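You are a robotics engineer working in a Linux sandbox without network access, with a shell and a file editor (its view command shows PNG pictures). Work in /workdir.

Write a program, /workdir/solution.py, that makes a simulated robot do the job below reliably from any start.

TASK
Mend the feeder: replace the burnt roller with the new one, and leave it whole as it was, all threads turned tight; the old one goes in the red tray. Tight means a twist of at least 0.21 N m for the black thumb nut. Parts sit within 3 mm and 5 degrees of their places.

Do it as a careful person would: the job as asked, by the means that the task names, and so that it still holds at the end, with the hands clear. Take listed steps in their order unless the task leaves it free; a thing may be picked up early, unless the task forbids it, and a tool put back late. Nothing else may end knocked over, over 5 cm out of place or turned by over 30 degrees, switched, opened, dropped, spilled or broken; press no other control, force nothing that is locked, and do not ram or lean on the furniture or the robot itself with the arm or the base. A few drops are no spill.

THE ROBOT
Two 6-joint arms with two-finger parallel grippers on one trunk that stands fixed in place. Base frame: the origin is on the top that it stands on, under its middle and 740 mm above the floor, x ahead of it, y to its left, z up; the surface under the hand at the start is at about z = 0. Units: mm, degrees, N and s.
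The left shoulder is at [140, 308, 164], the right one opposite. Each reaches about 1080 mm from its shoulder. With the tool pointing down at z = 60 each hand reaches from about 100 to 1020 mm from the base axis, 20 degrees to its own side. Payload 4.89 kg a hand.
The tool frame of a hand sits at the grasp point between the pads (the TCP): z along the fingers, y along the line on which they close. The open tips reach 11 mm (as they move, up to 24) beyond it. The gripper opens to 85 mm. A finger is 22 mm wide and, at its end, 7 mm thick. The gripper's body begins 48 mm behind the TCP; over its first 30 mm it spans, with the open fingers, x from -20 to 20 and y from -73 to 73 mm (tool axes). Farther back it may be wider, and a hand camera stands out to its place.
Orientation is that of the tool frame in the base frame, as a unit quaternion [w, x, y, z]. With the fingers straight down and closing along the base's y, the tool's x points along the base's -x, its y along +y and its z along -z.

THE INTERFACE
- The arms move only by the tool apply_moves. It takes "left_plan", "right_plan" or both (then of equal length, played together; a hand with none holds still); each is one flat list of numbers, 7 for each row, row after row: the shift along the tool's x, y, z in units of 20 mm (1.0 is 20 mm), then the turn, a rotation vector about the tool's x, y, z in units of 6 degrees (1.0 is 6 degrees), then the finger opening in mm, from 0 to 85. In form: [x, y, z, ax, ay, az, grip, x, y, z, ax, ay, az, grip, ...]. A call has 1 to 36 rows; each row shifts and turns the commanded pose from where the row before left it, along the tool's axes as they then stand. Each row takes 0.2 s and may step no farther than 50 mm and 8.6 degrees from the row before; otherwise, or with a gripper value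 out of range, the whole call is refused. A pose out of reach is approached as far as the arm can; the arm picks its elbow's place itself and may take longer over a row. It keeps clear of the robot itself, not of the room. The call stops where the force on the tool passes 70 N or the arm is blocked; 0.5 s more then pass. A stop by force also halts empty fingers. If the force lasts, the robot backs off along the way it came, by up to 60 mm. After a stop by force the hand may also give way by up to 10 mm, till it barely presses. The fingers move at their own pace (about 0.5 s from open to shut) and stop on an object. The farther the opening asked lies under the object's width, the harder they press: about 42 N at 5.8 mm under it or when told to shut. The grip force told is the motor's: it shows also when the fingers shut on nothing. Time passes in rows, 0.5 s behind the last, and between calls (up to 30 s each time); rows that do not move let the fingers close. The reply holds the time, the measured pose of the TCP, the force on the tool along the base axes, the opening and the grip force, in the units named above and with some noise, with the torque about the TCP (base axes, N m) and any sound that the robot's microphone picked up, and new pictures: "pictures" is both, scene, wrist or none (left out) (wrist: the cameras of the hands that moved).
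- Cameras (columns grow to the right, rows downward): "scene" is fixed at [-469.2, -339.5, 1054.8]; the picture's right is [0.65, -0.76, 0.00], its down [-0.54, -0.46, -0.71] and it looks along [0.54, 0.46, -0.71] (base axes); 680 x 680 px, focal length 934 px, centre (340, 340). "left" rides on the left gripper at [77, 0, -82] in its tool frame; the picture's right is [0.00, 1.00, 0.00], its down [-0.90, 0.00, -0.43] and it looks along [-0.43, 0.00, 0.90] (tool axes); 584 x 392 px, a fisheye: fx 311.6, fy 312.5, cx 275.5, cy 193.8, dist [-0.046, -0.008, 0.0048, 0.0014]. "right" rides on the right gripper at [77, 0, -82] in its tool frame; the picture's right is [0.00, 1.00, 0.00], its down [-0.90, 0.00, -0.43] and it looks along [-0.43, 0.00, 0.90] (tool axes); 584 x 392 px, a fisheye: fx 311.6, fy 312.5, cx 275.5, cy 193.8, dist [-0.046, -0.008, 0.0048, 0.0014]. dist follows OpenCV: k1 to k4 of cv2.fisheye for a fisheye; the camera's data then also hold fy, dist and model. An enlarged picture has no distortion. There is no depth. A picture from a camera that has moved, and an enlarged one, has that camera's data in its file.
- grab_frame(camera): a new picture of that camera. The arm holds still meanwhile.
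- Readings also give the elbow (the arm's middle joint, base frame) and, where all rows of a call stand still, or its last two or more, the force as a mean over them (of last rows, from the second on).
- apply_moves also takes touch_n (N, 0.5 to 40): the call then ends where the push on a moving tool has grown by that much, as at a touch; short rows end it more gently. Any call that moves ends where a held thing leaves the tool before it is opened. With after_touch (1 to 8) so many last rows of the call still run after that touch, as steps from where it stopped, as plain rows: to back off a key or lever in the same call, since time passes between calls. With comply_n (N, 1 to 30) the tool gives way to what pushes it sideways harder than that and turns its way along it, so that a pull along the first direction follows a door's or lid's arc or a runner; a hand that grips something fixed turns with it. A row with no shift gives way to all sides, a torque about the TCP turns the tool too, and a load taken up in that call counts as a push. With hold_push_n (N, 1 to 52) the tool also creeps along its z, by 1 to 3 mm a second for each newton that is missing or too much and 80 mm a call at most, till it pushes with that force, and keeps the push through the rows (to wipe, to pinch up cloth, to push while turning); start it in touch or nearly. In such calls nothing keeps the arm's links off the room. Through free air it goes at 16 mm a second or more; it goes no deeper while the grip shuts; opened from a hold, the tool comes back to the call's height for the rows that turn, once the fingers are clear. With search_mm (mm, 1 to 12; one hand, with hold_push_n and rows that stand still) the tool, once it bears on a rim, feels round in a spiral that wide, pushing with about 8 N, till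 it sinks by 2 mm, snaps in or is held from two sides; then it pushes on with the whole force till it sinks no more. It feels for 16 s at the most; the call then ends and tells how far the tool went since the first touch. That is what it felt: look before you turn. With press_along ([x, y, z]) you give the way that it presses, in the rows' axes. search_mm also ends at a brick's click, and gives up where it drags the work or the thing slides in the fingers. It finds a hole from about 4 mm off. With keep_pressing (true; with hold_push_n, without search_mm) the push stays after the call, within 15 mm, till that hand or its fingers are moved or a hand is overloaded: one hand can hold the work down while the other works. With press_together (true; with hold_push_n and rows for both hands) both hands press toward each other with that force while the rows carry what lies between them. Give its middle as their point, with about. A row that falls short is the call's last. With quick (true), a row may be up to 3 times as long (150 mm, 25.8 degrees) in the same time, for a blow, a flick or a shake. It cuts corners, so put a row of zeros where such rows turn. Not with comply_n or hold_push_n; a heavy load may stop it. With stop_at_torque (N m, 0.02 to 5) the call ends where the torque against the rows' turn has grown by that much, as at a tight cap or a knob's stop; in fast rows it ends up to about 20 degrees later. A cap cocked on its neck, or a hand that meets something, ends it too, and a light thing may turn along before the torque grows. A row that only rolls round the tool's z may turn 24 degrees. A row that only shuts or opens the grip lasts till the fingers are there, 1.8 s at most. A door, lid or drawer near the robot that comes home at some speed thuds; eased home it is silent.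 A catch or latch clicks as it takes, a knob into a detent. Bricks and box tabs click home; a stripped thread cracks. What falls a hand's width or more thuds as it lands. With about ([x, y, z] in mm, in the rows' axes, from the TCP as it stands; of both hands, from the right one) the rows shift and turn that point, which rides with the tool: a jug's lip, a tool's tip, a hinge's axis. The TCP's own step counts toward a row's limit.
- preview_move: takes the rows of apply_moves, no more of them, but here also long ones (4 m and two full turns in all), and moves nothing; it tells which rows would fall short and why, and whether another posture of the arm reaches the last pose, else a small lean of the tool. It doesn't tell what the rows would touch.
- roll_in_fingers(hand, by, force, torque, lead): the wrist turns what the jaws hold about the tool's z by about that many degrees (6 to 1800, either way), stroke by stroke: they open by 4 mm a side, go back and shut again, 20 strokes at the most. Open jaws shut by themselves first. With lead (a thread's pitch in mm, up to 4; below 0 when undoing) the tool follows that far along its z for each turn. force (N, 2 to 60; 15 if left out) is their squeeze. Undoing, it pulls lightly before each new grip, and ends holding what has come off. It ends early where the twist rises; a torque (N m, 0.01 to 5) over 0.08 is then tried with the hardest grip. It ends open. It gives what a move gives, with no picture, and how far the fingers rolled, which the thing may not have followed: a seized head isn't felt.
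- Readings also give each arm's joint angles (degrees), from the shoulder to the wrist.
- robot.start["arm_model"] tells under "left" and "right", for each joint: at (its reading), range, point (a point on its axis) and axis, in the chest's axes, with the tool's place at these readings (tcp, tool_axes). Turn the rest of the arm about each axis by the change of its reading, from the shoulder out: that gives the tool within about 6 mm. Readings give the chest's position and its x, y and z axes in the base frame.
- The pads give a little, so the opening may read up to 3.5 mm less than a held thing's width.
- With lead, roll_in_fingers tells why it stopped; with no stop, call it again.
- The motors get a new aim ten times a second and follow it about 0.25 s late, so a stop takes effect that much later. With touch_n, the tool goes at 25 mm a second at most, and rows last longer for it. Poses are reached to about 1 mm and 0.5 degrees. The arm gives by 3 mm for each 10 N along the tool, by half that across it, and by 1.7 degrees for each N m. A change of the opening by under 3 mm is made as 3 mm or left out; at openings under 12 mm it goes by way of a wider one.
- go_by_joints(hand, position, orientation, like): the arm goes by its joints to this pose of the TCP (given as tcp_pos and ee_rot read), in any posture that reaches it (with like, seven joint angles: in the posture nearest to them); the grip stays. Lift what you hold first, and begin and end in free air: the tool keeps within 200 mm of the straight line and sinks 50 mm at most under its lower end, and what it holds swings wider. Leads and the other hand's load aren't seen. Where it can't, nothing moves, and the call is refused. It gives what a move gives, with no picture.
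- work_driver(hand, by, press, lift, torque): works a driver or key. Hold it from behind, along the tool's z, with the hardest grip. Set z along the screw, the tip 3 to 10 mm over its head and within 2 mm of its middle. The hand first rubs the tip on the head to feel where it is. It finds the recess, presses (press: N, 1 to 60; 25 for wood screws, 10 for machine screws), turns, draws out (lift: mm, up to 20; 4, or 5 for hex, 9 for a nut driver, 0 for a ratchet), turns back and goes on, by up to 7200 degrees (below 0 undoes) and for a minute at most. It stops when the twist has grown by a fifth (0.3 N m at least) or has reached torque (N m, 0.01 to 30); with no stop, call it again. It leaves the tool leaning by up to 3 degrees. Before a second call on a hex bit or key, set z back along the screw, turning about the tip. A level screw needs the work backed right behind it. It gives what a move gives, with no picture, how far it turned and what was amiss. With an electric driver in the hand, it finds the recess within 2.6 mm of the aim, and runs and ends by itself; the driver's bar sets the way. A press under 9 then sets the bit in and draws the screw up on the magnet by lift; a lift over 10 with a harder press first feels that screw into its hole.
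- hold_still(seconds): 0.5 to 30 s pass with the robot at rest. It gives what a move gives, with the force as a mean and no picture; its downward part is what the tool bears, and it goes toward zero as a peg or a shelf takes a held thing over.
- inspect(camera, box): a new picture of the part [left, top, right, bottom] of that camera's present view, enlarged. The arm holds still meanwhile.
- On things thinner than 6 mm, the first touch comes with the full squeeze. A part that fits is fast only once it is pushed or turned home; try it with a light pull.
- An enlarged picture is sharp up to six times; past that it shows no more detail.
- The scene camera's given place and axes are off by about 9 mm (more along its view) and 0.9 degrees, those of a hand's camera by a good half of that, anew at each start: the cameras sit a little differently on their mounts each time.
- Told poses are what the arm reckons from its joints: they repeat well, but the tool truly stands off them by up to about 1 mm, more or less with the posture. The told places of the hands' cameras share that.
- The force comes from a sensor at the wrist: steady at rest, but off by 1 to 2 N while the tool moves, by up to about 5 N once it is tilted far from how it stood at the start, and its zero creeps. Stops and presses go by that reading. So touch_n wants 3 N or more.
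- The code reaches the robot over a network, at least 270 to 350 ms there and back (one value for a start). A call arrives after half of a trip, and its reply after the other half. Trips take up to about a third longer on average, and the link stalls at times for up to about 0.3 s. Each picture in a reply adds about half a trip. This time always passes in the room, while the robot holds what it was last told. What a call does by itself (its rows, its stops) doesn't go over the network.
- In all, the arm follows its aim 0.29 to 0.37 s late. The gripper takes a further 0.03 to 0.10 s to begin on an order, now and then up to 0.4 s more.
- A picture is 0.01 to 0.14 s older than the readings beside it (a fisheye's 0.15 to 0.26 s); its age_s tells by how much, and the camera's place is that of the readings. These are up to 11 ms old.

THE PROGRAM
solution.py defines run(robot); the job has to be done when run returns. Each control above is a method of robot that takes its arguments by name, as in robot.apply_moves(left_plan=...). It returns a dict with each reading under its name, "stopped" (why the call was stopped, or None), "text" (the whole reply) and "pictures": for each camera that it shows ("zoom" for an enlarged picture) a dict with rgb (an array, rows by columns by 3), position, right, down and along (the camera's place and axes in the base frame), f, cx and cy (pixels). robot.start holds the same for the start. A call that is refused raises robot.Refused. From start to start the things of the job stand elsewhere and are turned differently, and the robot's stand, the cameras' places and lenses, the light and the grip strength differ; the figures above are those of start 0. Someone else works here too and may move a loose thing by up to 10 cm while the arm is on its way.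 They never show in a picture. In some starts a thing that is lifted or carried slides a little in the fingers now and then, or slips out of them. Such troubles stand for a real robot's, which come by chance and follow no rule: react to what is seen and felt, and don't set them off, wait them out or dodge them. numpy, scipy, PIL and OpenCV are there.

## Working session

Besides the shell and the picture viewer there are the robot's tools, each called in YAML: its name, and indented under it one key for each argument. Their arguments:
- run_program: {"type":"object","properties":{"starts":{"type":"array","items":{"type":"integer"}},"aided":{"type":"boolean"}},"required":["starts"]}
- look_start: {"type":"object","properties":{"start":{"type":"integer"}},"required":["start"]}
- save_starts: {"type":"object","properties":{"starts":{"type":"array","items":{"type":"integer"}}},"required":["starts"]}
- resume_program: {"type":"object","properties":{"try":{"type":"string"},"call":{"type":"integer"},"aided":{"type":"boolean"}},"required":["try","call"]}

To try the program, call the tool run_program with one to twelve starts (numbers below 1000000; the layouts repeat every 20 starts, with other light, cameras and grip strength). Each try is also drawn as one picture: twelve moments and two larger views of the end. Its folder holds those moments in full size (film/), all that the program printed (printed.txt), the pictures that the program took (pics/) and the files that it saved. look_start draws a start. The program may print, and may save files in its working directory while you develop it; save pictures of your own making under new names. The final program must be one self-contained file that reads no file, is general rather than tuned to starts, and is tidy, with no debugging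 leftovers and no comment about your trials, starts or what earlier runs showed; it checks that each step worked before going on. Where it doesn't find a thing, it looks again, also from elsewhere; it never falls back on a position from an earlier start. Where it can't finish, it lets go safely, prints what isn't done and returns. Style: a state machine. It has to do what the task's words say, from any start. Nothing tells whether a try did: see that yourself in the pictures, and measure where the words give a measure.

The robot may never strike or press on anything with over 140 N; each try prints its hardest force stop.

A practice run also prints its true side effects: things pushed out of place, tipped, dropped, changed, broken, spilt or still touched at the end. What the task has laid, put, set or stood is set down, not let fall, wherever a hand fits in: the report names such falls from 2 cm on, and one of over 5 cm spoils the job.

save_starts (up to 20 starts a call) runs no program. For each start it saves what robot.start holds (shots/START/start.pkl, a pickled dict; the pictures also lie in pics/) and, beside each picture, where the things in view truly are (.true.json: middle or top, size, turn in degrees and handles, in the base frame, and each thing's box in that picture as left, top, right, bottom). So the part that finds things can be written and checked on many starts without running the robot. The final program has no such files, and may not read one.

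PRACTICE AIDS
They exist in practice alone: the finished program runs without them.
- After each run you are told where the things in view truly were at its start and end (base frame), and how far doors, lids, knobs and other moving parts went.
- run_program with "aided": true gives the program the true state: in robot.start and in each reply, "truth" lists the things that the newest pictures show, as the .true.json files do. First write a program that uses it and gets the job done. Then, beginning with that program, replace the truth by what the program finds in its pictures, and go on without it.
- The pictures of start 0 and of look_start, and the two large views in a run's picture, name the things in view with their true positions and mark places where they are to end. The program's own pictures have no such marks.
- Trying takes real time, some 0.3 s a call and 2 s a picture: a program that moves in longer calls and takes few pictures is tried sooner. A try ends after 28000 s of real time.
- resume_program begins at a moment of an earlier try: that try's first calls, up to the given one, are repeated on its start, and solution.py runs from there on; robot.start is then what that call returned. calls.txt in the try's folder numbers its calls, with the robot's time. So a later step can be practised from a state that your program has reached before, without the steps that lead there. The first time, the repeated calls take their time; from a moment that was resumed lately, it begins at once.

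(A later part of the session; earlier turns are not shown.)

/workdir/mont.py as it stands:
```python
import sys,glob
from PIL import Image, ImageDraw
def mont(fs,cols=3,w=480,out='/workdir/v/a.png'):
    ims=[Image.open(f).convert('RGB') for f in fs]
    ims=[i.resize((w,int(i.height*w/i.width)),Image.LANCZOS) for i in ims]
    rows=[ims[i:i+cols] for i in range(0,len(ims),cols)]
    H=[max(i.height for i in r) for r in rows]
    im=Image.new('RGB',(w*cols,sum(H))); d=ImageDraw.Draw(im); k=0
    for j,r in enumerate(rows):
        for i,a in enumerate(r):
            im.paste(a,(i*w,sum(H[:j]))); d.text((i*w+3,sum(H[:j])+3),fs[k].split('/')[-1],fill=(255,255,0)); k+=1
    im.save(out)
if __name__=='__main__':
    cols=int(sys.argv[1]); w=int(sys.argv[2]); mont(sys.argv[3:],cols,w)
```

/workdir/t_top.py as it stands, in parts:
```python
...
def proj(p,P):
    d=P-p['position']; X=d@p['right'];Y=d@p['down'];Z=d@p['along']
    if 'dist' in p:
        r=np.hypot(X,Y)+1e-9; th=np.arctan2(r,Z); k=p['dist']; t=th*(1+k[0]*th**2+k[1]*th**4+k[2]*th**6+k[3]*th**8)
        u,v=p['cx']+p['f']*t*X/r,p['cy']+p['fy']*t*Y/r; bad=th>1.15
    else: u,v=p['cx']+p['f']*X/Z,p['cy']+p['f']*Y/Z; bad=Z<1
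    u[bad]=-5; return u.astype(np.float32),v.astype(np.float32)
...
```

run_program:
  starts: [0,1,2,4,5,7,9,11,14,16,17,18]
  aided: true

```text
start 0: the program ran to its end; ended at 65 s after 39 calls; force stops 0; side effects: none; picture: runs/010_start0/film.png
truly, at the start (base frame, mm): metal drive roller middle [270.0, 272.0, 42.0], turned -90.0 degrees; new roller middle [149.0, 281.0, 24.0], turned -16.0 degrees; bridge bar middle [270.0, 250.0, 83.0], turned -90.0 degrees; orange guard middle [270.0, 250.0, 100.0], turned -90.0 degrees; black thumb nut middle [270.0, 342.0, 100.0], turned -90.0 degrees; black thumb nut middle [270.0, 158.0, 100.0], turned -90.0 degrees; burnt roller middle [270.0, 228.0, 42.0], turned -90.0 degrees; scrap top [157.0, 23.0, 4.0], turned -60.0 degrees; leaflet middle [567.0, 368.0, 133.0], turned -107.0 degrees; red tray middle [157.0, 23.0, 18.0], turned -60.0 degrees
truly, at the end (base frame, mm): metal drive roller middle [270.0, 272.0, 42.0], turned -90.0 degrees; new roller middle [149.0, 281.0, 24.0], turned -16.0 degrees; bridge bar middle [270.0, 250.0, 83.0], turned -90.0 degrees; orange guard middle [270.0, 250.0, 100.0], turned -90.0 degrees; black thumb nut middle [270.0, 342.0, 100.0], turned -90.0 degrees; black thumb nut middle [270.0, 158.0, 100.0], turned -90.0 degrees; burnt roller middle [270.0, 228.0, 42.0], turned -90.0 degrees; scrap top [157.0, 23.0, 4.0], turned -60.0 degrees; red tray middle [157.0, 23.0, 18.0], turned -60.0 degrees; leaflet middle [567.0, 368.0, 133.0], turned -107.0 degrees

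start 1: the program ran to its end; ended at 63 s after 39 calls; force stops 0; side effects: none; picture: runs/010_start1/film.png
truly, at the start (base frame, mm): metal drive roller middle [210.0, -182.0, 42.0], turned -45.0 degrees; new roller middle [10.0, -137.0, 24.0], turned 177.0 degrees; brass collar middle [210.0, -182.0, 72.0], turned -45.0 degrees; brass collar middle [242.0, -214.0, 72.0], turned -45.0 degrees; bridge bar middle [226.0, -198.0, 83.0], turned -45.0 degrees; orange guard middle [226.0, -198.0, 100.0], turned -45.0 degrees; blue shaft cap middle [210.0, -182.0, 95.0], turned -45.0 degrees; blue shaft cap middle [242.0, -214.0, 95.0], turned -45.0 degrees; black thumb nut middle [161.0, -133.0, 100.0], turned -45.0 degrees; black thumb nut middle [291.0, -263.0, 100.0], turned -45.0 degrees; burnt roller middle [242.0, -214.0, 42.0], turned -45.0 degrees; scrap top [414.0, -327.0, 4.0], turned -52.0 degrees; leaflet middle [353.0, 61.0, 133.0], turned -32.0 degrees; red tray middle [414.0, -327.0, 18.0], turned -52.0 degrees
truly, at the end (base frame, mm): metal drive roller middle [210.0, -182.0, 42.0], turned -45.0 degrees; new roller middle [10.0, -137.0, 24.0], turned 177.0 degrees; brass collar middle [210.0, -182.0, 72.0], turned -45.0 degrees; brass collar middle [242.0, -214.0, 72.0], turned -45.0 degrees; bridge bar middle [226.0, -198.0, 83.0], turned -45.0 degrees; orange guard middle [226.0, -198.0, 100.0], turned -45.0 degrees; blue shaft cap middle [210.0, -182.0, 95.0], turned -45.0 degrees; blue shaft cap middle [242.0, -214.0, 95.0], turned -45.0 degrees; black thumb nut middle [161.0, -133.0, 100.0], turned -45.0 degrees; black thumb nut middle [291.0, -263.0, 100.0], turned -45.0 degrees; burnt roller middle [242.0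, -214.0, 42.0], turned -45.0 degrees; scrap top [414.0, -327.0, 4.0], turned -52.0 degrees; red tray middle [414.0, -327.0, 18.0], turned -52.0 degrees; leaflet middle [353.0, 61.0, 133.0], turned -32.0 degrees

start 2: the program ran to its end; ended at 62 s after 39 calls; force stops 0; side effects: none; picture: runs/010_start2/film.png
truly, at the start (base frame, mm): metal drive roller middle [281.0, -253.0, 42.0], turned -45.0 degrees; new roller middle [317.0, -120.0, 24.0], turned -168.0 degrees; brass collar middle [281.0, -253.0, 72.0], turned -45.0 degrees; brass collar middle [313.0, -285.0, 72.0], turned -45.0 degrees; bridge bar middle [297.0, -269.0, 83.0], turned -45.0 degrees; orange guard middle [297.0, -269.0, 100.0], turned -45.0 degrees; blue shaft cap middle [281.0, -253.0, 95.0], turned -45.0 degrees; black thumb nut middle [232.0, -204.0, 100.0], turned -45.0 degrees; black thumb nut middle [362.0, -334.0, 100.0], turned -45.0 degrees; burnt roller middle [313.0, -285.0, 42.0], turned -45.0 degrees; scrap top [268.0, -439.0, 4.0], turned -140.0 degrees; leaflet middle [473.0, -13.0, 133.0], turned -36.0 degrees; red tray middle [268.0, -439.0, 18.0], turned -140.0 degrees
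truly, at the end (base frame, mm): metal drive roller middle [281.0, -253.0, 42.0], turned -45.0 degrees; new roller middle [317.0, -120.0, 24.0], turned -168.0 degrees; brass collar middle [281.0, -253.0, 72.0], turned -45.0 degrees; brass collar middle [313.0, -285.0, 72.0], turned -45.0 degrees; bridge bar middle [297.0, -269.0, 83.0], turned -45.0 degrees; orange guard middle [297.0, -269.0, 100.0], turned -45.0 degrees; blue shaft cap middle [281.0, -253.0, 95.0], turned -45.0 degrees; black thumb nut middle [232.0, -204.0, 100.0], turned -45.0 degrees; black thumb nut middle [362.0, -334.0, 100.0], turned -45.0 degrees; burnt roller middle [313.0, -285.0, 42.0], turned -45.0 degrees; scrap top [268.0, -439.0, 4.0], turned -140.0 degrees; red tray middle [268.0, -439.0, 18.0], turned -140.0 degrees; leaflet middle [473.0, -13.0, 133.0], turned -36.0 degrees

start 4: the program ran to its end; ended at 65 s after 39 calls; force stops 0; side effects: none; picture: runs/010_start4/film.png
truly, at the start (base frame, mm): metal drive roller middle [270.0, -127.0, 42.0], turned -90.0 degrees; new roller middle [392.0, -204.0, 24.0], turned -19.0 degrees; bridge bar middle [270.0, -150.0, 83.0], turned -90.0 degrees; orange guard middle [270.0, -150.0, 100.0], turned -90.0 degrees; blue shaft cap middle [270.0, -127.0, 95.0], turned -90.0 degrees; blue shaft cap middle [270.0, -172.0, 95.0], turned -90.0 degrees; black thumb nut middle [270.0, -58.0, 100.0], turned -90.0 degrees; black thumb nut middle [270.0, -242.0, 100.0], turned -90.0 degrees; burnt roller middle [270.0, -172.0, 42.0], turned -90.0 degrees; scrap top [241.0, -371.0, 4.0], turned -72.0 degrees; leaflet middle [577.0, -274.0, 133.0], turned -81.0 degrees
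truly, at the end (base frame, mm): metal drive roller middle [270.0, -127.0, 42.0], turned -90.0 degrees; new roller middle [392.0, -204.0, 24.0], turned -19.0 degrees; bridge bar middle [270.0, -150.0, 83.0], turned -90.0 degrees; orange guard middle [270.0, -150.0, 100.0], turned -90.0 degrees; blue shaft cap middle [270.0, -127.0, 95.0], turned -90.0 degrees; blue shaft cap middle [270.0, -172.0, 95.0], turned -90.0 degrees; black thumb nut middle [270.0, -58.0, 100.0], turned -90.0 degrees; black thumb nut middle [270.0, -242.0, 100.0], turned -90.0 degrees; burnt roller middle [270.0, -172.0, 42.0], turned -90.0 degrees; scrap top [241.0, -371.0, 4.0], turned -72.0 degrees; red tray middle [241.0, -371.0, 18.0], turned -72.0 degrees; leaflet middle [577.0, -274.0, 133.0], turned -81.0 degrees

start 5: the program ran to its end; ended at 64 s after 39 calls; force stops 0; side effects: none; picture: runs/010_start5/film.png
truly, at the start (base frame, mm): metal drive roller middle [270.0, -227.0, 42.0], turned -90.0 degrees; new roller middle [111.0, -231.0, 24.0], turned -135.0 degrees; bridge bar middle [270.0, -250.0, 83.0], turned -90.0 degrees; orange guard middle [270.0, -250.0, 100.0], turned -90.0 degrees; black thumb nut middle [270.0, -158.0, 100.0], turned -90.0 degrees; black thumb nut middle [270.0, -342.0, 100.0], turned -90.0 degrees; burnt roller middle [270.0, -272.0, 42.0], turned -90.0 degrees; scrap top [315.0, -520.0, 4.0], turned -63.0 degrees; leaflet middle [551.0, -289.0, 133.0], turned -102.0 degrees; red tray middle [315.0, -520.0, 18.0], turned -63.0 degrees
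truly, at the end (base frame, mm): metal drive roller middle [270.0, -227.0, 42.0], turned -90.0 degrees; new roller middle [111.0, -231.0, 24.0], turned -135.0 degrees; bridge bar middle [270.0, -250.0, 83.0], turned -90.0 degrees; orange guard middle [270.0, -250.0, 100.0], turned -90.0 degrees; black thumb nut middle [270.0, -158.0, 100.0], turned -90.0 degrees; black thumb nut middle [270.0, -342.0, 100.0], turned -90.0 degrees; burnt roller middle [270.0, -272.0, 42.0], turned -90.0 degrees; scrap top [315.0, -520.0, 4.0], turned -63.0 degrees; leaflet middle [551.0, -289.0, 133.0], turned -102.0 degrees; red tray middle [315.0, -520.0, 18.0], turned -63.0 degrees

start 7: the program ran to its end; ended at 64 s after 39 calls; force stops 0; side effects: none; picture: runs/010_start7/film.png
truly, at the start (base frame, mm): metal drive roller middle [281.0, -253.0, 42.0], turned -45.0 degrees; new roller middle [166.0, -112.0, 24.0], turned -101.0 degrees; brass collar middle [281.0, -253.0, 72.0], turned -45.0 degrees; brass collar middle [313.0, -285.0, 72.0], turned -45.0 degrees; bridge bar middle [297.0, -269.0, 83.0], turned -45.0 degrees; orange guard middle [297.0, -269.0, 100.0], turned -45.0 degrees; blue shaft cap middle [281.0, -253.0, 95.0], turned -45.0 degrees; blue shaft cap middle [313.0, -285.0, 95.0], turned -45.0 degrees; black thumb nut middle [232.0, -204.0, 100.0], turned -45.0 degrees; black thumb nut middle [362.0, -334.0, 100.0], turned -45.0 degrees; burnt roller middle [313.0, -285.0, 42.0], turned -45.0 degrees; scrap top [539.0, -389.0, 4.0], turned -75.0 degrees; leaflet middle [451.0, -8.0, 133.0], turned -56.0 degrees
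truly, at the end (base frame, mm): metal drive roller middle [281.0, -253.0, 42.0], turned -45.0 degrees; new roller middle [166.0, -112.0, 24.0], turned -101.0 degrees; bridge bar middle [297.0, -269.0, 83.0], turned -45.0 degrees; orange guard middle [297.0, -269.0, 100.0], turned -45.0 degrees; black thumb nut middle [232.0, -204.0, 100.0], turned -45.0 degrees; black thumb nut middle [362.0, -334.0, 100.0], turned -45.0 degrees; burnt roller middle [313.0, -285.0, 42.0], turned -45.0 degrees; scrap top [539.0, -389.0, 4.0], turned -75.0 degrees; leaflet middle [451.0, -8.0, 133.0], turned -56.0 degrees; red tray middle [539.0, -389.0, 18.0], turned -75.0 degrees

start 9: the program ran to its end; ended at 62 s after 39 calls; force stops 0; side effects: none; picture: runs/010_start9/film.png
truly, at the start (base frame, mm): metal drive roller middle [210.0, -182.0, 42.0], turned -45.0 degrees; new roller middle [-1.0, -263.0, 24.0], turned 3.0 degrees; bridge bar middle [226.0, -198.0, 83.0], turned -45.0 degrees; orange guard middle [226.0, -198.0, 100.0], turned -45.0 degrees; black thumb nut middle [161.0, -133.0, 100.0], turned -45.0 degrees; black thumb nut middle [291.0, -263.0, 100.0], turned -45.0 degrees; burnt roller middle [242.0, -214.0, 42.0], turned -45.0 degrees; scrap top [318.0, -412.0, 4.0], turned -32.0 degrees; leaflet middle [441.0, 2.0, 133.0], turned -42.0 degrees; red tray middle [318.0, -412.0, 18.0], turned -32.0 degrees
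truly, at the end (base frame, mm): metal drive roller middle [210.0, -182.0, 42.0], turned -45.0 degrees; new roller middle [-1.0, -263.0, 24.0], turned 3.0 degrees; bridge bar middle [226.0, -198.0, 83.0], turned -45.0 degrees; orange guard middle [226.0, -198.0, 100.0], turned -45.0 degrees; black thumb nut middle [161.0, -133.0, 100.0], turned -45.0 degrees; black thumb nut middle [291.0, -263.0, 100.0], turned -45.0 degrees; burnt roller middle [242.0, -214.0, 42.0], turned -45.0 degrees; scrap top [318.0, -412.0, 4.0], turned -32.0 degrees; red tray middle [318.0, -412.0, 18.0], turned -32.0 degrees; leaflet middle [441.0, 2.0, 133.0], turned -42.0 degrees

start 11: the program ran to its end; ended at 63 s after 39 calls; force stops 0; side effects: none; picture: runs/010_start11/film.png
truly, at the start (base frame, mm): metal drive roller middle [270.0, -127.0, 42.0], turned -90.0 degrees; new roller middle [379.0, -150.0, 24.0], turned 36.0 degrees; brass collar middle [270.0, -127.0, 72.0], turned -90.0 degrees; brass collar middle [270.0, -172.0, 72.0], turned -90.0 degrees; bridge bar middle [270.0, -150.0, 83.0], turned -90.0 degrees; orange guard middle [270.0, -150.0, 100.0], turned -90.0 degrees; blue shaft cap middle [270.0, -127.0, 95.0], turned -90.0 degrees; blue shaft cap middle [270.0, -172.0, 95.0], turned -90.0 degrees; black thumb nut middle [270.0, -58.0, 100.0], turned -90.0 degrees; black thumb nut middle [270.0, -242.0, 100.0], turned -90.0 degrees; burnt roller middle [270.0, -172.0, 42.0], turned -90.0 degrees; scrap top [239.0, -387.0, 4.0], turned -62.0 degrees; red tray middle [239.0, -387.0, 18.0], turned -62.0 degrees; leaflet middle [606.0, -270.0, 133.0], turned -94.0 degrees
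truly, at the end (base frame, mm): metal drive roller middle [270.0, -127.0, 42.0], turned -90.0 degrees; new roller middle [379.0, -150.0, 24.0], turned 36.0 degrees; brass collar middle [270.0, -127.0, 72.0], turned -90.0 degrees; brass collar middle [270.0, -172.0, 72.0], turned -90.0 degrees; bridge bar middle [270.0, -150.0, 83.0], turned -90.0 degrees; orange guard middle [270.0, -150.0, 100.0], turned -90.0 degrees; blue shaft cap middle [270.0, -127.0, 95.0], turned -90.0 degrees; blue shaft cap middle [270.0, -172.0, 95.0], turned -90.0 degrees; black thumb nut middle [270.0, -58.0, 100.0], turned -90.0 degrees; black thumb nut middle [270.0, -242.0, 100.0], turned -90.0 degrees; burnt roller middle [270.0, -172.0, 42.0], turned -90.0 degrees; scrap top [239.0, -387.0, 4.0], turned -62.0 degrees; red tray middle [239.0, -387.0, 18.0], turned -62.0 degrees; leaflet middle [606.0, -270.0, 133.0], turned -94.0 degrees

start 14: the program ran to its end; ended at 61 s after 39 calls; force stops 0; side effects: none; picture: runs/010_start14/film.png
truly, at the start (base frame, mm): metal drive roller middle [281.0, -253.0, 42.0], turned -45.0 degrees; new roller middle [138.0, -107.0, 24.0], turned -129.0 degrees; bridge bar middle [297.0, -269.0, 83.0], turned -45.0 degrees; orange guard middle [297.0, -269.0, 100.0], turned -45.0 degrees; black thumb nut middle [232.0, -204.0, 100.0], turned -45.0 degrees; black thumb nut middle [362.0, -334.0, 100.0], turned -45.0 degrees; burnt roller middle [313.0, -285.0, 42.0], turned -45.0 degrees; scrap top [419.0, -462.0, 4.0], turned -38.0 degrees; leaflet middle [496.0, -79.0, 133.0], turned -31.0 degrees; red tray middle [419.0, -462.0, 18.0], turned -38.0 degrees
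truly, at the end (base frame, mm): metal drive roller middle [281.0, -253.0, 42.0], turned -45.0 degrees; new roller middle [138.0, -107.0, 24.0], turned -129.0 degrees; bridge bar middle [297.0, -269.0, 83.0], turned -45.0 degrees; orange guard middle [297.0, -269.0, 100.0], turned -45.0 degrees; black thumb nut middle [232.0, -204.0, 100.0], turned -45.0 degrees; black thumb nut middle [362.0, -334.0, 100.0], turned -45.0 degrees; burnt roller middle [313.0, -285.0, 42.0], turned -45.0 degrees; scrap top [419.0, -462.0, 4.0], turned -38.0 degrees; red tray middle [419.0, -462.0, 18.0], turned -38.0 degrees; leaflet middle [496.0, -79.0, 133.0], turned -31.0 degrees

start 16: the program ran to its end; ended at 65 s after 39 calls; force stops 0; side effects: none; picture: runs/010_start16/film.png
truly, at the start (base frame, mm): metal drive roller middle [270.0, 72.0, 42.0], turned -90.0 degrees; new roller middle [377.0, 285.0, 24.0], turned 127.0 degrees; bridge bar middle [270.0, 50.0, 83.0], turned -90.0 degrees; orange guard middle [270.0, 50.0, 100.0], turned -90.0 degrees; black thumb nut middle [270.0, 142.0, 100.0], turned -90.0 degrees; black thumb nut middle [270.0, -42.0, 100.0], turned -90.0 degrees; burnt roller middle [270.0, 28.0, 42.0], turned -90.0 degrees; scrap top [127.0, -83.0, 4.0], turned -109.0 degrees; leaflet middle [654.0, 145.0, 133.0], turned -85.0 degrees
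truly, at the end (base frame, mm): metal drive roller middle [270.0, 72.0, 42.0], turned -90.0 degrees; new roller middle [377.0, 285.0, 24.0], turned 127.0 degrees; bridge bar middle [270.0, 50.0, 83.0], turned -90.0 degrees; orange guard middle [270.0, 50.0, 100.0], turned -90.0 degrees; black thumb nut middle [270.0, 142.0, 100.0], turned -90.0 degrees; black thumb nut middle [270.0, -42.0, 100.0], turned -90.0 degrees; burnt roller middle [270.0, 28.0, 42.0], turned -90.0 degrees; scrap top [127.0, -83.0, 4.0], turned -109.0 degrees; red tray middle [127.0, -83.0, 18.0], turned -109.0 degrees; leaflet middle [654.0, 145.0, 133.0], turned -85.0 degrees

start 17: the program ran to its end; ended at 61 s after 39 calls; force stops 0; side effects: none; picture: runs/010_start17/film.png
truly, at the start (base frame, mm): metal drive roller middle [270.0, -227.0, 42.0], turned -90.0 degrees; new roller middle [246.0, 92.0, 24.0], turned -91.0 degrees; bridge bar middle [270.0, -250.0, 83.0], turned -90.0 degrees; orange guard middle [270.0, -250.0, 100.0], turned -90.0 degrees; black thumb nut middle [270.0, -158.0, 100.0], turned -90.0 degrees; black thumb nut middle [270.0, -342.0, 100.0], turned -90.0 degrees; burnt roller middle [270.0, -272.0, 42.0], turned -90.0 degrees; scrap top [270.0, -502.0, 4.0], turned -118.0 degrees; leaflet middle [536.0, -260.0, 133.0], turned -103.0 degrees; red tray middle [270.0, -502.0, 18.0], turned -118.0 degrees
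truly, at the end (base frame, mm): metal drive roller middle [270.0, -227.0, 42.0], turned -90.0 degrees; new roller middle [246.0, 92.0, 24.0], turned -91.0 degrees; bridge bar middle [270.0, -250.0, 83.0], turned -90.0 degrees; orange guard middle [270.0, -250.0, 100.0], turned -90.0 degrees; black thumb nut middle [270.0, -158.0, 100.0], turned -90.0 degrees; black thumb nut middle [270.0, -342.0, 100.0], turned -90.0 degrees; burnt roller middle [270.0, -272.0, 42.0], turned -90.0 degrees; scrap top [270.0, -502.0, 4.0], turned -118.0 degrees; leaflet middle [536.0, -260.0, 133.0], turned -103.0 degrees; red tray middle [270.0, -502.0, 18.0], turned -118.0 degrees

start 18: the program ran to its end; ended at 62 s after 39 calls; force stops 0; side effects: none; picture: runs/010_start18/film.png
truly, at the start (base frame, mm): metal drive roller middle [140.0, -111.0, 42.0], turned -45.0 degrees; new roller middle [-28.0, -256.0, 24.0], turned 146.0 degrees; brass collar middle [140.0, -111.0, 72.0], turned -45.0 degrees; brass collar middle [171.0, -143.0, 72.0], turned -45.0 degrees; bridge bar middle [156.0, -127.0, 83.0], turned -45.0 degrees; orange guard middle [156.0, -127.0, 100.0], turned -45.0 degrees; blue shaft cap middle [140.0, -111.0, 95.0], turned -45.0 degrees; blue shaft cap middle [171.0, -143.0, 95.0], turned -45.0 degrees; black thumb nut middle [91.0, -62.0, 100.0], turned -45.0 degrees; black thumb nut middle [221.0, -192.0, 100.0], turned -45.0 degrees; burnt roller middle [171.0, -143.0, 42.0], turned -45.0 degrees; scrap top [237.0, -326.0, 4.0], turned -66.0 degrees; leaflet middle [408.0, 26.0, 133.0], turned -35.0 degrees
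truly, at the end (base frame, mm): metal drive roller middle [140.0, -111.0, 42.0], turned -45.0 degrees; new roller middle [-28.0, -256.0, 24.0], turned 146.0 degrees; brass collar middle [140.0, -111.0, 72.0], turned -45.0 degrees; brass collar middle [171.0, -143.0, 72.0], turned -45.0 degrees; bridge bar middle [156.0, -127.0, 83.0], turned -45.0 degrees; orange guard middle [156.0, -127.0, 100.0], turned -45.0 degrees; blue shaft cap middle [140.0, -111.0, 95.0], turned -45.0 degrees; blue shaft cap middle [171.0, -143.0, 95.0], turned -45.0 degrees; black thumb nut middle [91.0, -62.0, 100.0], turned -45.0 degrees; black thumb nut middle [221.0, -192.0, 100.0], turned -45.0 degrees; burnt roller middle [171.0, -143.0, 42.0], turned -45.0 degrees; scrap top [237.0, -326.0, 4.0], turned -66.0 degrees; red tray middle [237.0, -326.0, 18.0], turned -66.0 degrees; leaflet middle [408.0, 26.0, 133.0], turned -35.0 degrees
```

```bash
cd /workdir; for d in runs/010*; do echo $d $(tail -1 $d/calls.txt) $(grep cal $d/log.txt | tail -1 | cut -c1-14); done; grep -h err runs/010_start{0,1,16}/log.txt
```

```text
runs/010_start0 39 64.4 s apply_moves cal t32/54 [27
runs/010_start1 39 63.3 s apply_moves cal t31/56 [22
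runs/010_start11 39 62.9 s apply_moves cal t31/53 [27
runs/010_start14 39 60.8 s apply_moves cal t30/53 [29
runs/010_start16 39 64.7 s apply_moves cal t32/51 [26
runs/010_start17 39 61.2 s apply_moves cal t31/52 [27
runs/010_start18 39 61.7 s apply_moves cal t30/52 [15
runs/010_start2 39 61.6 s apply_moves cal t30/48 [29
runs/010_start4 39 65.2 s apply_moves cal t32/52 [26
runs/010_start5 39 63.9 s apply_moves cal t32/57 [27
runs/010_start7 39 63.6 s apply_moves cal t31/55 [29
runs/010_start9 39 61.4 s apply_moves cal t30/50 [22
err [-0.5 -0.8  0.3] [ 0.3 -0.6  0.6] [-0.5  0.3 -0.5] [-0.1 -0.3  0.5]
err [-1.  -0.7  0.6] [-0.4 -1.1  0.9] [-0.1  0.4  0. ] [-0.1  0.4  0. ]
err [-0.7 -0.7  0.2] [-0.2 -0.7  0.5] [ 0.4 -0.1 -0.4] [-0.4  0.8  0.8]
err [ 0.1 -0.2  0.6] [-0.2 -0.9  0.2] [-0.1  0.6  0.5] [ 0.4 -0.2 -0.5]
err [ 0.  -0.3  0.2] [ 0.2 -0.3  0.4] [ 0.2 -0.3  0.5] [ 0.3  0.7 -0.8]
err [0.3 0.3 0.4] [ 0.3 -0.2  0.4] [ 0.4 -0.2  0.4] [-0.8 -0.2 -0.7]
err [ 0.  -0.3  0.2] [-0.1  0.   0.3] [-0.1  0.1  0.4] [ 0.  -0.2 -0.7]
err [ 0.1 -0.5  0.4] [ 0.3 -0.3  0.6] [-0.6 -0.4 -0.6] [0.5 0.6 0.7]
err [-0.4  0.4  0.3] [-0.7  0.5  0.6] [ 0.6  0.  -0.5] [-0.3 -0.6  0.6]
err [-0.5  0.   0.9] [-0.5  0.3  1. ] [ 0.4  0.5 -0.1] [-0.4 -0.9  0.2]
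err [0.2 0.2 0.7] [-0.2  0.5  0.7] [-0.2  0.3 -0.5] [-0.2 -0.7  0.5]
err [0.  0.7 0.7] [0.  0.5 0.9] [-0.1  0.5 -0.1] [ 0.1 -0.6 -0.3]
```

```bash
cd /workdir; python3 mont.py 4 400 $(for s in 0 2 9 16 18; do for n in sv_left sv_right cal0 cal1; do echo runs/010_start$s/s_$n.png; done; done)
```

```text
(no output)
```

View /workdir/v/a.png

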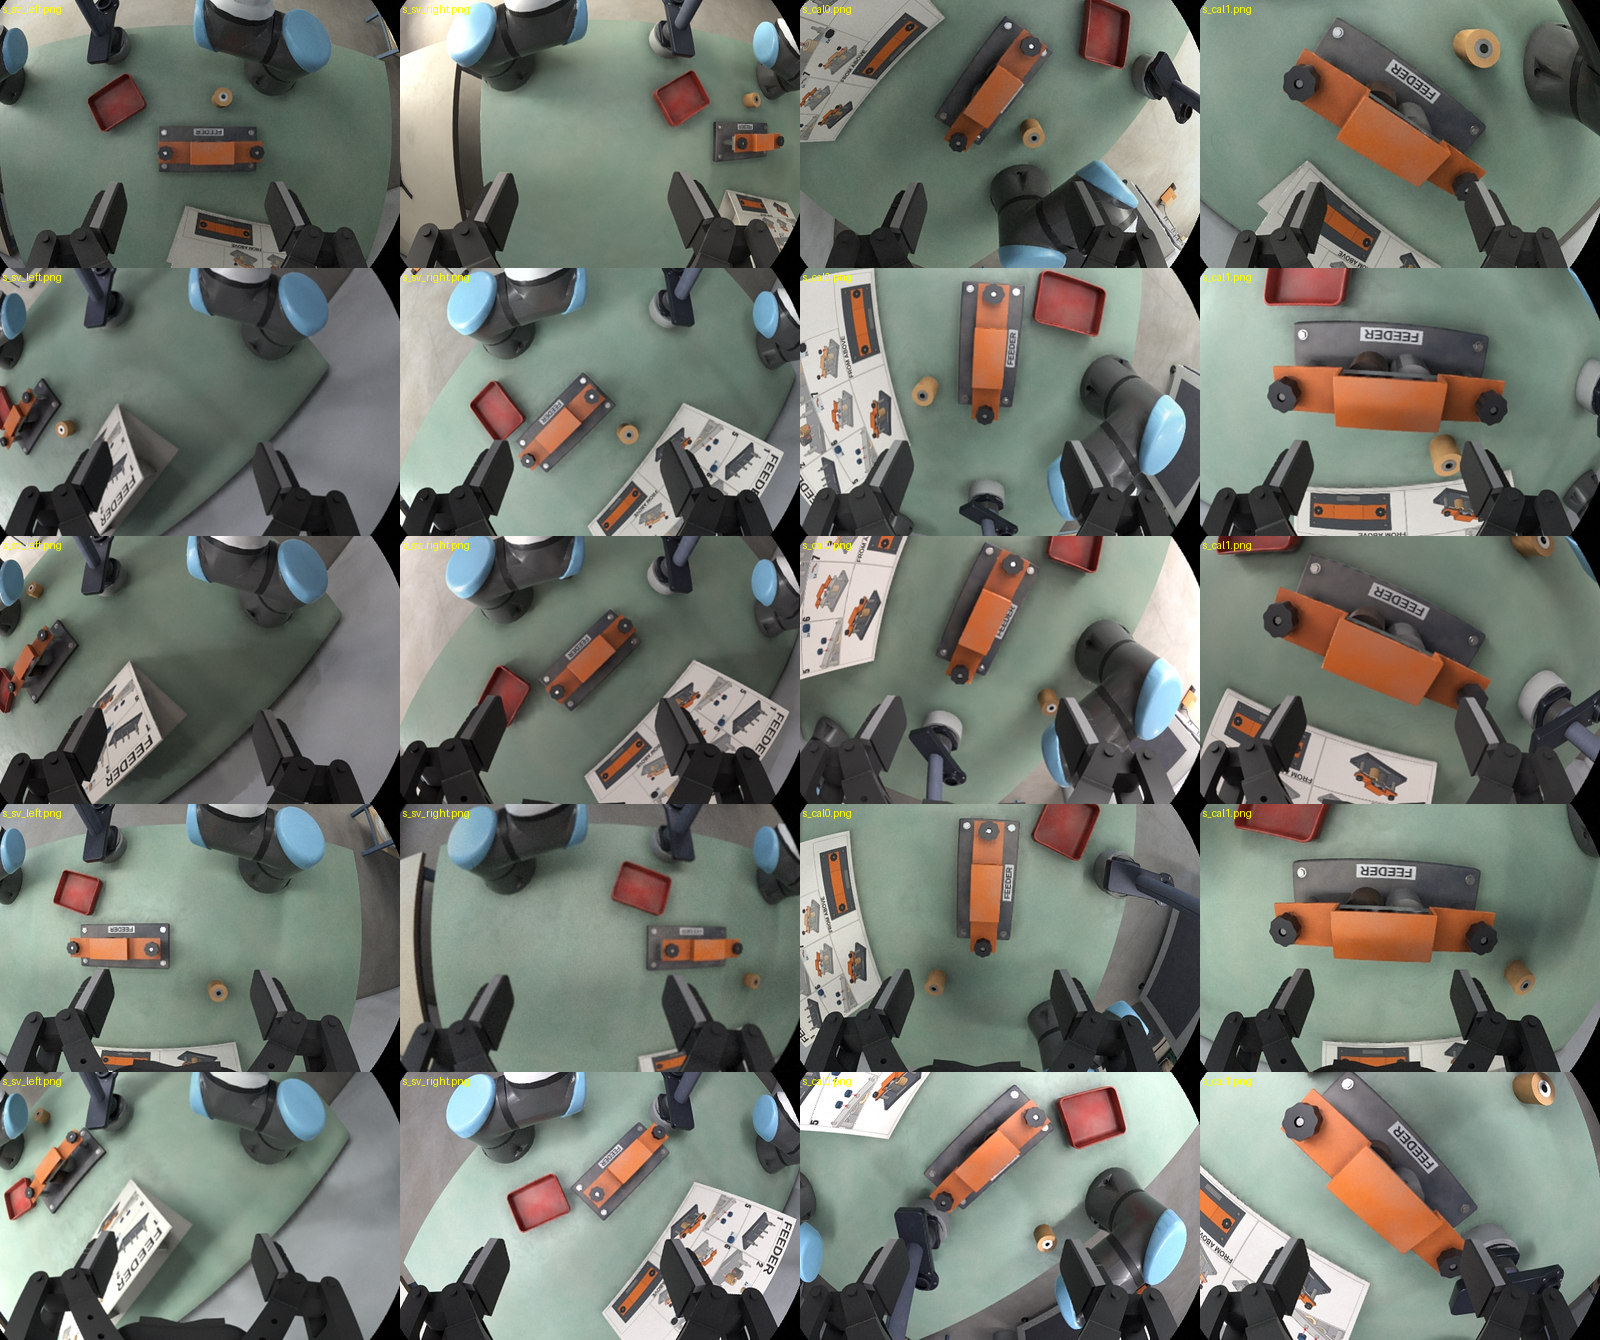

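```bash
cd /workdir; cat > dev.py <<'EOF'
import pickle,json,numpy as np,cv2,glob,re
from t_top import proj
def truth(s):
    T={}
    for c in ['scene','left','right']:
        for t in json.load(open(f'/workdir/shots/{s%20}/pics/000_{c}.true.json'))['things']: T[t['name']]=t
    return T
def load(run,name): return pickle.load(open(f'/workdir/runs/{run}/{name}.pkl','rb'))
def feeder(s):
    g=truth(s)['orange guard']; c=np.array(g['centre'][:2]); y=g['yaw']
    if y==-45:
        u=np.array([1,-1])/2**.5; v=np.array([1,1])/2**.5; c=u*round(c@u,-1)+v*round(c@v,-1)
    return c,y
def Rz(a):
    a=np.radians(a); return np.array([[np.cos(a),-np.sin(a),0],[np.sin(a),np.cos(a),0],[0,0,1]])
STARTS=[0,1,2,4,5,7,9,11,14,16,17,18]
def grid(tiles,cols,out='/workdir/v/a.png'):
    h=max(t.shape[0] for t in tiles); w=max(t.shape[1] for t in tiles)
    im=np.zeros((h*((len(tiles)+cols-1)//cols),w*cols,3),np.uint8)
    for i,t in enumerate(tiles):
        if t.ndim==2: t=np.repeat(t[...,None],3,2)
        im[i//cols*h:i//cols*h+t.shape[0],i%cols*w:i%cols*w+t.shape[1]]=t
    cv2.imwrite(out,im[...,::-1])
EOF
cat > t1.py <<'EOF'
from dev import *
for s in STARTS:
    T=truth(s); c,y=feeder(s); run=f'010_start{s}'
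    p=load(run,'sv_left' if c[1]>0 else 'sv_right')['pic']; f=np.log(p['rgb'].astype(float)+4)
    a=f[...,0]-f[...,1]; b=f[...,2]-f[...,1]
    g=(a<-.06)&(b<-.04)&(f[...,1]>3.7); ta,tb,tl=np.median(a[g]),np.median(b[g]),np.median(f[...,1][g])
    out=f'{s:2d} table {ta:.2f} {tb:.2f} {np.exp(tl):.0f} sd {a[g].std():.2f} {b[g].std():.2f}'
    def col(P):
        u,v=proj(p,np.array([P],float)); u=int(u[0]+.5);v=int(v[0]+.5)
        if not(2<u<580 and 2<v<388): return '   -   '
        q=np.median(f[v-1:v+2,u-1:u+2].reshape(-1,3),0); return '%.2f %.2f %.1f'%(q[0]-q[1]-ta,q[2]-q[1]-tb,q[1]-tl)
    W=lambda *q:Rz(y)@np.array(q,float)+[*c,0]
    out+=' | guard '+col(W(0,0,112))+' | base '+col(W(70,-38,18))+' | nut '+col(W(92+7,5,109))
    if 'red tray' in T: out+=' | tray '+col([*T['red tray']['centre'][:2],4])
    r=T['new roller']['centre']; out+=' | roller '+col([r[0]+3,r[1]+16,48])
    L=T['leaflet']; out+=' | leaf '+col(Rz(L['yaw'])@np.array([-30,-85,22.])+[*L['centre'][:2],0])
    print(out)
tiles=[]
for s,name in ((1,'sv_scene'),(18,'sv_scene'),(0,'sv_scene'),(16,'cal0'),(18,'cal1'),(18,'cal0')):
    p=load(f'010_start{s}',name)['pic']; im=p['rgb'].copy(); L=truth(s)['leaflet']
    def line(A,B,c):
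        u,v=proj(p,np.linspace(A,B,20)); cv2.polylines(im,[np.int32(np.c_[u,v][u>0])],False,c,1)
    Q=[Rz(L['yaw'])@np.array(q)+[*L['centre'][:2],0] for q in ([-210,-96.5,0],[210,-96.5,0],[210,37,265],[-210,37,265],[-210,96.5,0],[210,96.5,0])]
    for i,j in ((0,1),(1,2),(2,3),(3,0),(0,4),(1,5)): line(Q[i],Q[j],(255,0,255))
    for z in (0,50,100): 
        line(np.array([-100,0,z]),np.array([100,0,z]),(255,255,0)); line(np.array([0,-50,z]),np.array([0,50,z]),(0,255,255))
    line(np.array([0,0,0]),np.array([0,0,600]),(255,0,0))
    tiles.append(cv2.resize(im,None,fx=520/im.shape[1],fy=520/im.shape[1],interpolation=cv2.INTER_AREA))
grid(tiles,3)
EOF
python3 t1.py
```

```text
 0 table -0.15 -0.11 107 sd 0.03 0.02 | guard 0.66 -0.28 -0.2 | base 0.15 0.10 -0.4 | nut 0.11 0.14 -0.6 | tray 0.67 0.05 -0.4 | roller 0.24 0.01 0.2 | leaf 0.17 0.03 0.1
 1 table -0.10 -0.11 158 sd 0.02 0.02 | guard 0.59 -0.26 -0.1 | base 0.15 0.09 -0.3 | nut 0.12 0.11 -0.4 | tray 0.76 0.04 -0.4 | roller 0.36 -0.24 0.1 | leaf 0.14 0.06 0.3
 2 table -0.13 -0.09 140 sd 0.03 0.02 | guard 0.61 -0.24 -0.1 | base 0.14 0.09 -0.2 | nut 0.12 0.12 -0.3 | tray 0.76 0.07 -0.3 | roller 0.38 -0.27 -0.0 | leaf 0.15 0.05 0.3
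 4 table -0.08 -0.16 151 sd 0.01 0.02 | guard 0.66 -0.34 -0.1 | base 0.16 0.11 -0.1 | nut 0.17 0.10 -0.4 | roller 0.39 -0.25 -0.0 | leaf 0.17 0.05 0.3
 5 table -0.10 -0.14 144 sd 0.02 0.02 | guard 0.69 -0.37 -0.1 | base 0.17 0.09 -0.2 | nut 0.08 0.04 -0.2 | tray 0.81 0.03 -0.4 | roller 0.39 -0.21 0.0 | leaf 0.15 0.08 0.3
 7 table -0.07 -0.19 135 sd 0.01 0.01 | guard 0.66 -0.29 -0.0 | base 0.20 0.11 -0.1 | nut 0.09 0.07 0.2 | roller 0.41 -0.24 0.1 | leaf 0.14 0.10 0.3
 9 table -0.10 -0.11 111 sd 0.02 0.02 | guard 0.72 -0.39 -0.2 | base 0.47 -0.05 -0.3 | nut 0.66 -0.22 -0.4 | tray 0.92 0.04 -0.6 | roller -0.21 0.29 0.1 | leaf 0.13 0.11 -0.6
11 table -0.09 -0.12 181 sd 0.02 0.02 | guard 0.62 -0.35 -0.2 | base 0.14 0.10 -0.2 | nut 0.18 0.11 -0.6 | tray 0.73 0.07 -0.4 | roller 0.30 -0.19 -0.2 | leaf 0.15 0.05 0.2
14 table -0.11 -0.12 143 sd 0.02 0.02 | guard 0.56 -0.18 0.0 | base 0.16 0.10 -0.1 | nut 0.10 0.11 -0.3 | tray 0.13 0.09 -0.3 | roller 0.35 -0.18 0.1 | leaf 0.15 0.05 0.4
16 table -0.13 -0.11 152 sd 0.02 0.02 | guard 0.59 -0.29 0.0 | base 0.17 0.10 -0.2 | nut 0.20 0.04 -0.0 | roller 0.01 -0.04 -0.4 | leaf 0.13 0.07 0.3
17 table -0.10 -0.13 154 sd 0.02 0.02 | guard 0.62 -0.30 -0.1 | base 0.16 0.11 -0.2 | nut 0.13 0.13 -0.5 | tray 0.77 0.08 -0.4 | roller 0.35 -0.22 0.1 | leaf 0.17 0.05 0.3
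18 table -0.11 -0.06 178 sd 0.02 0.01 | guard 0.60 -0.35 -0.2 | base 0.14 0.10 -0.3 | nut 0.14 0.12 -0.5 | roller -0.19 0.24 0.1 | leaf 0.12 0.05 0.2
```

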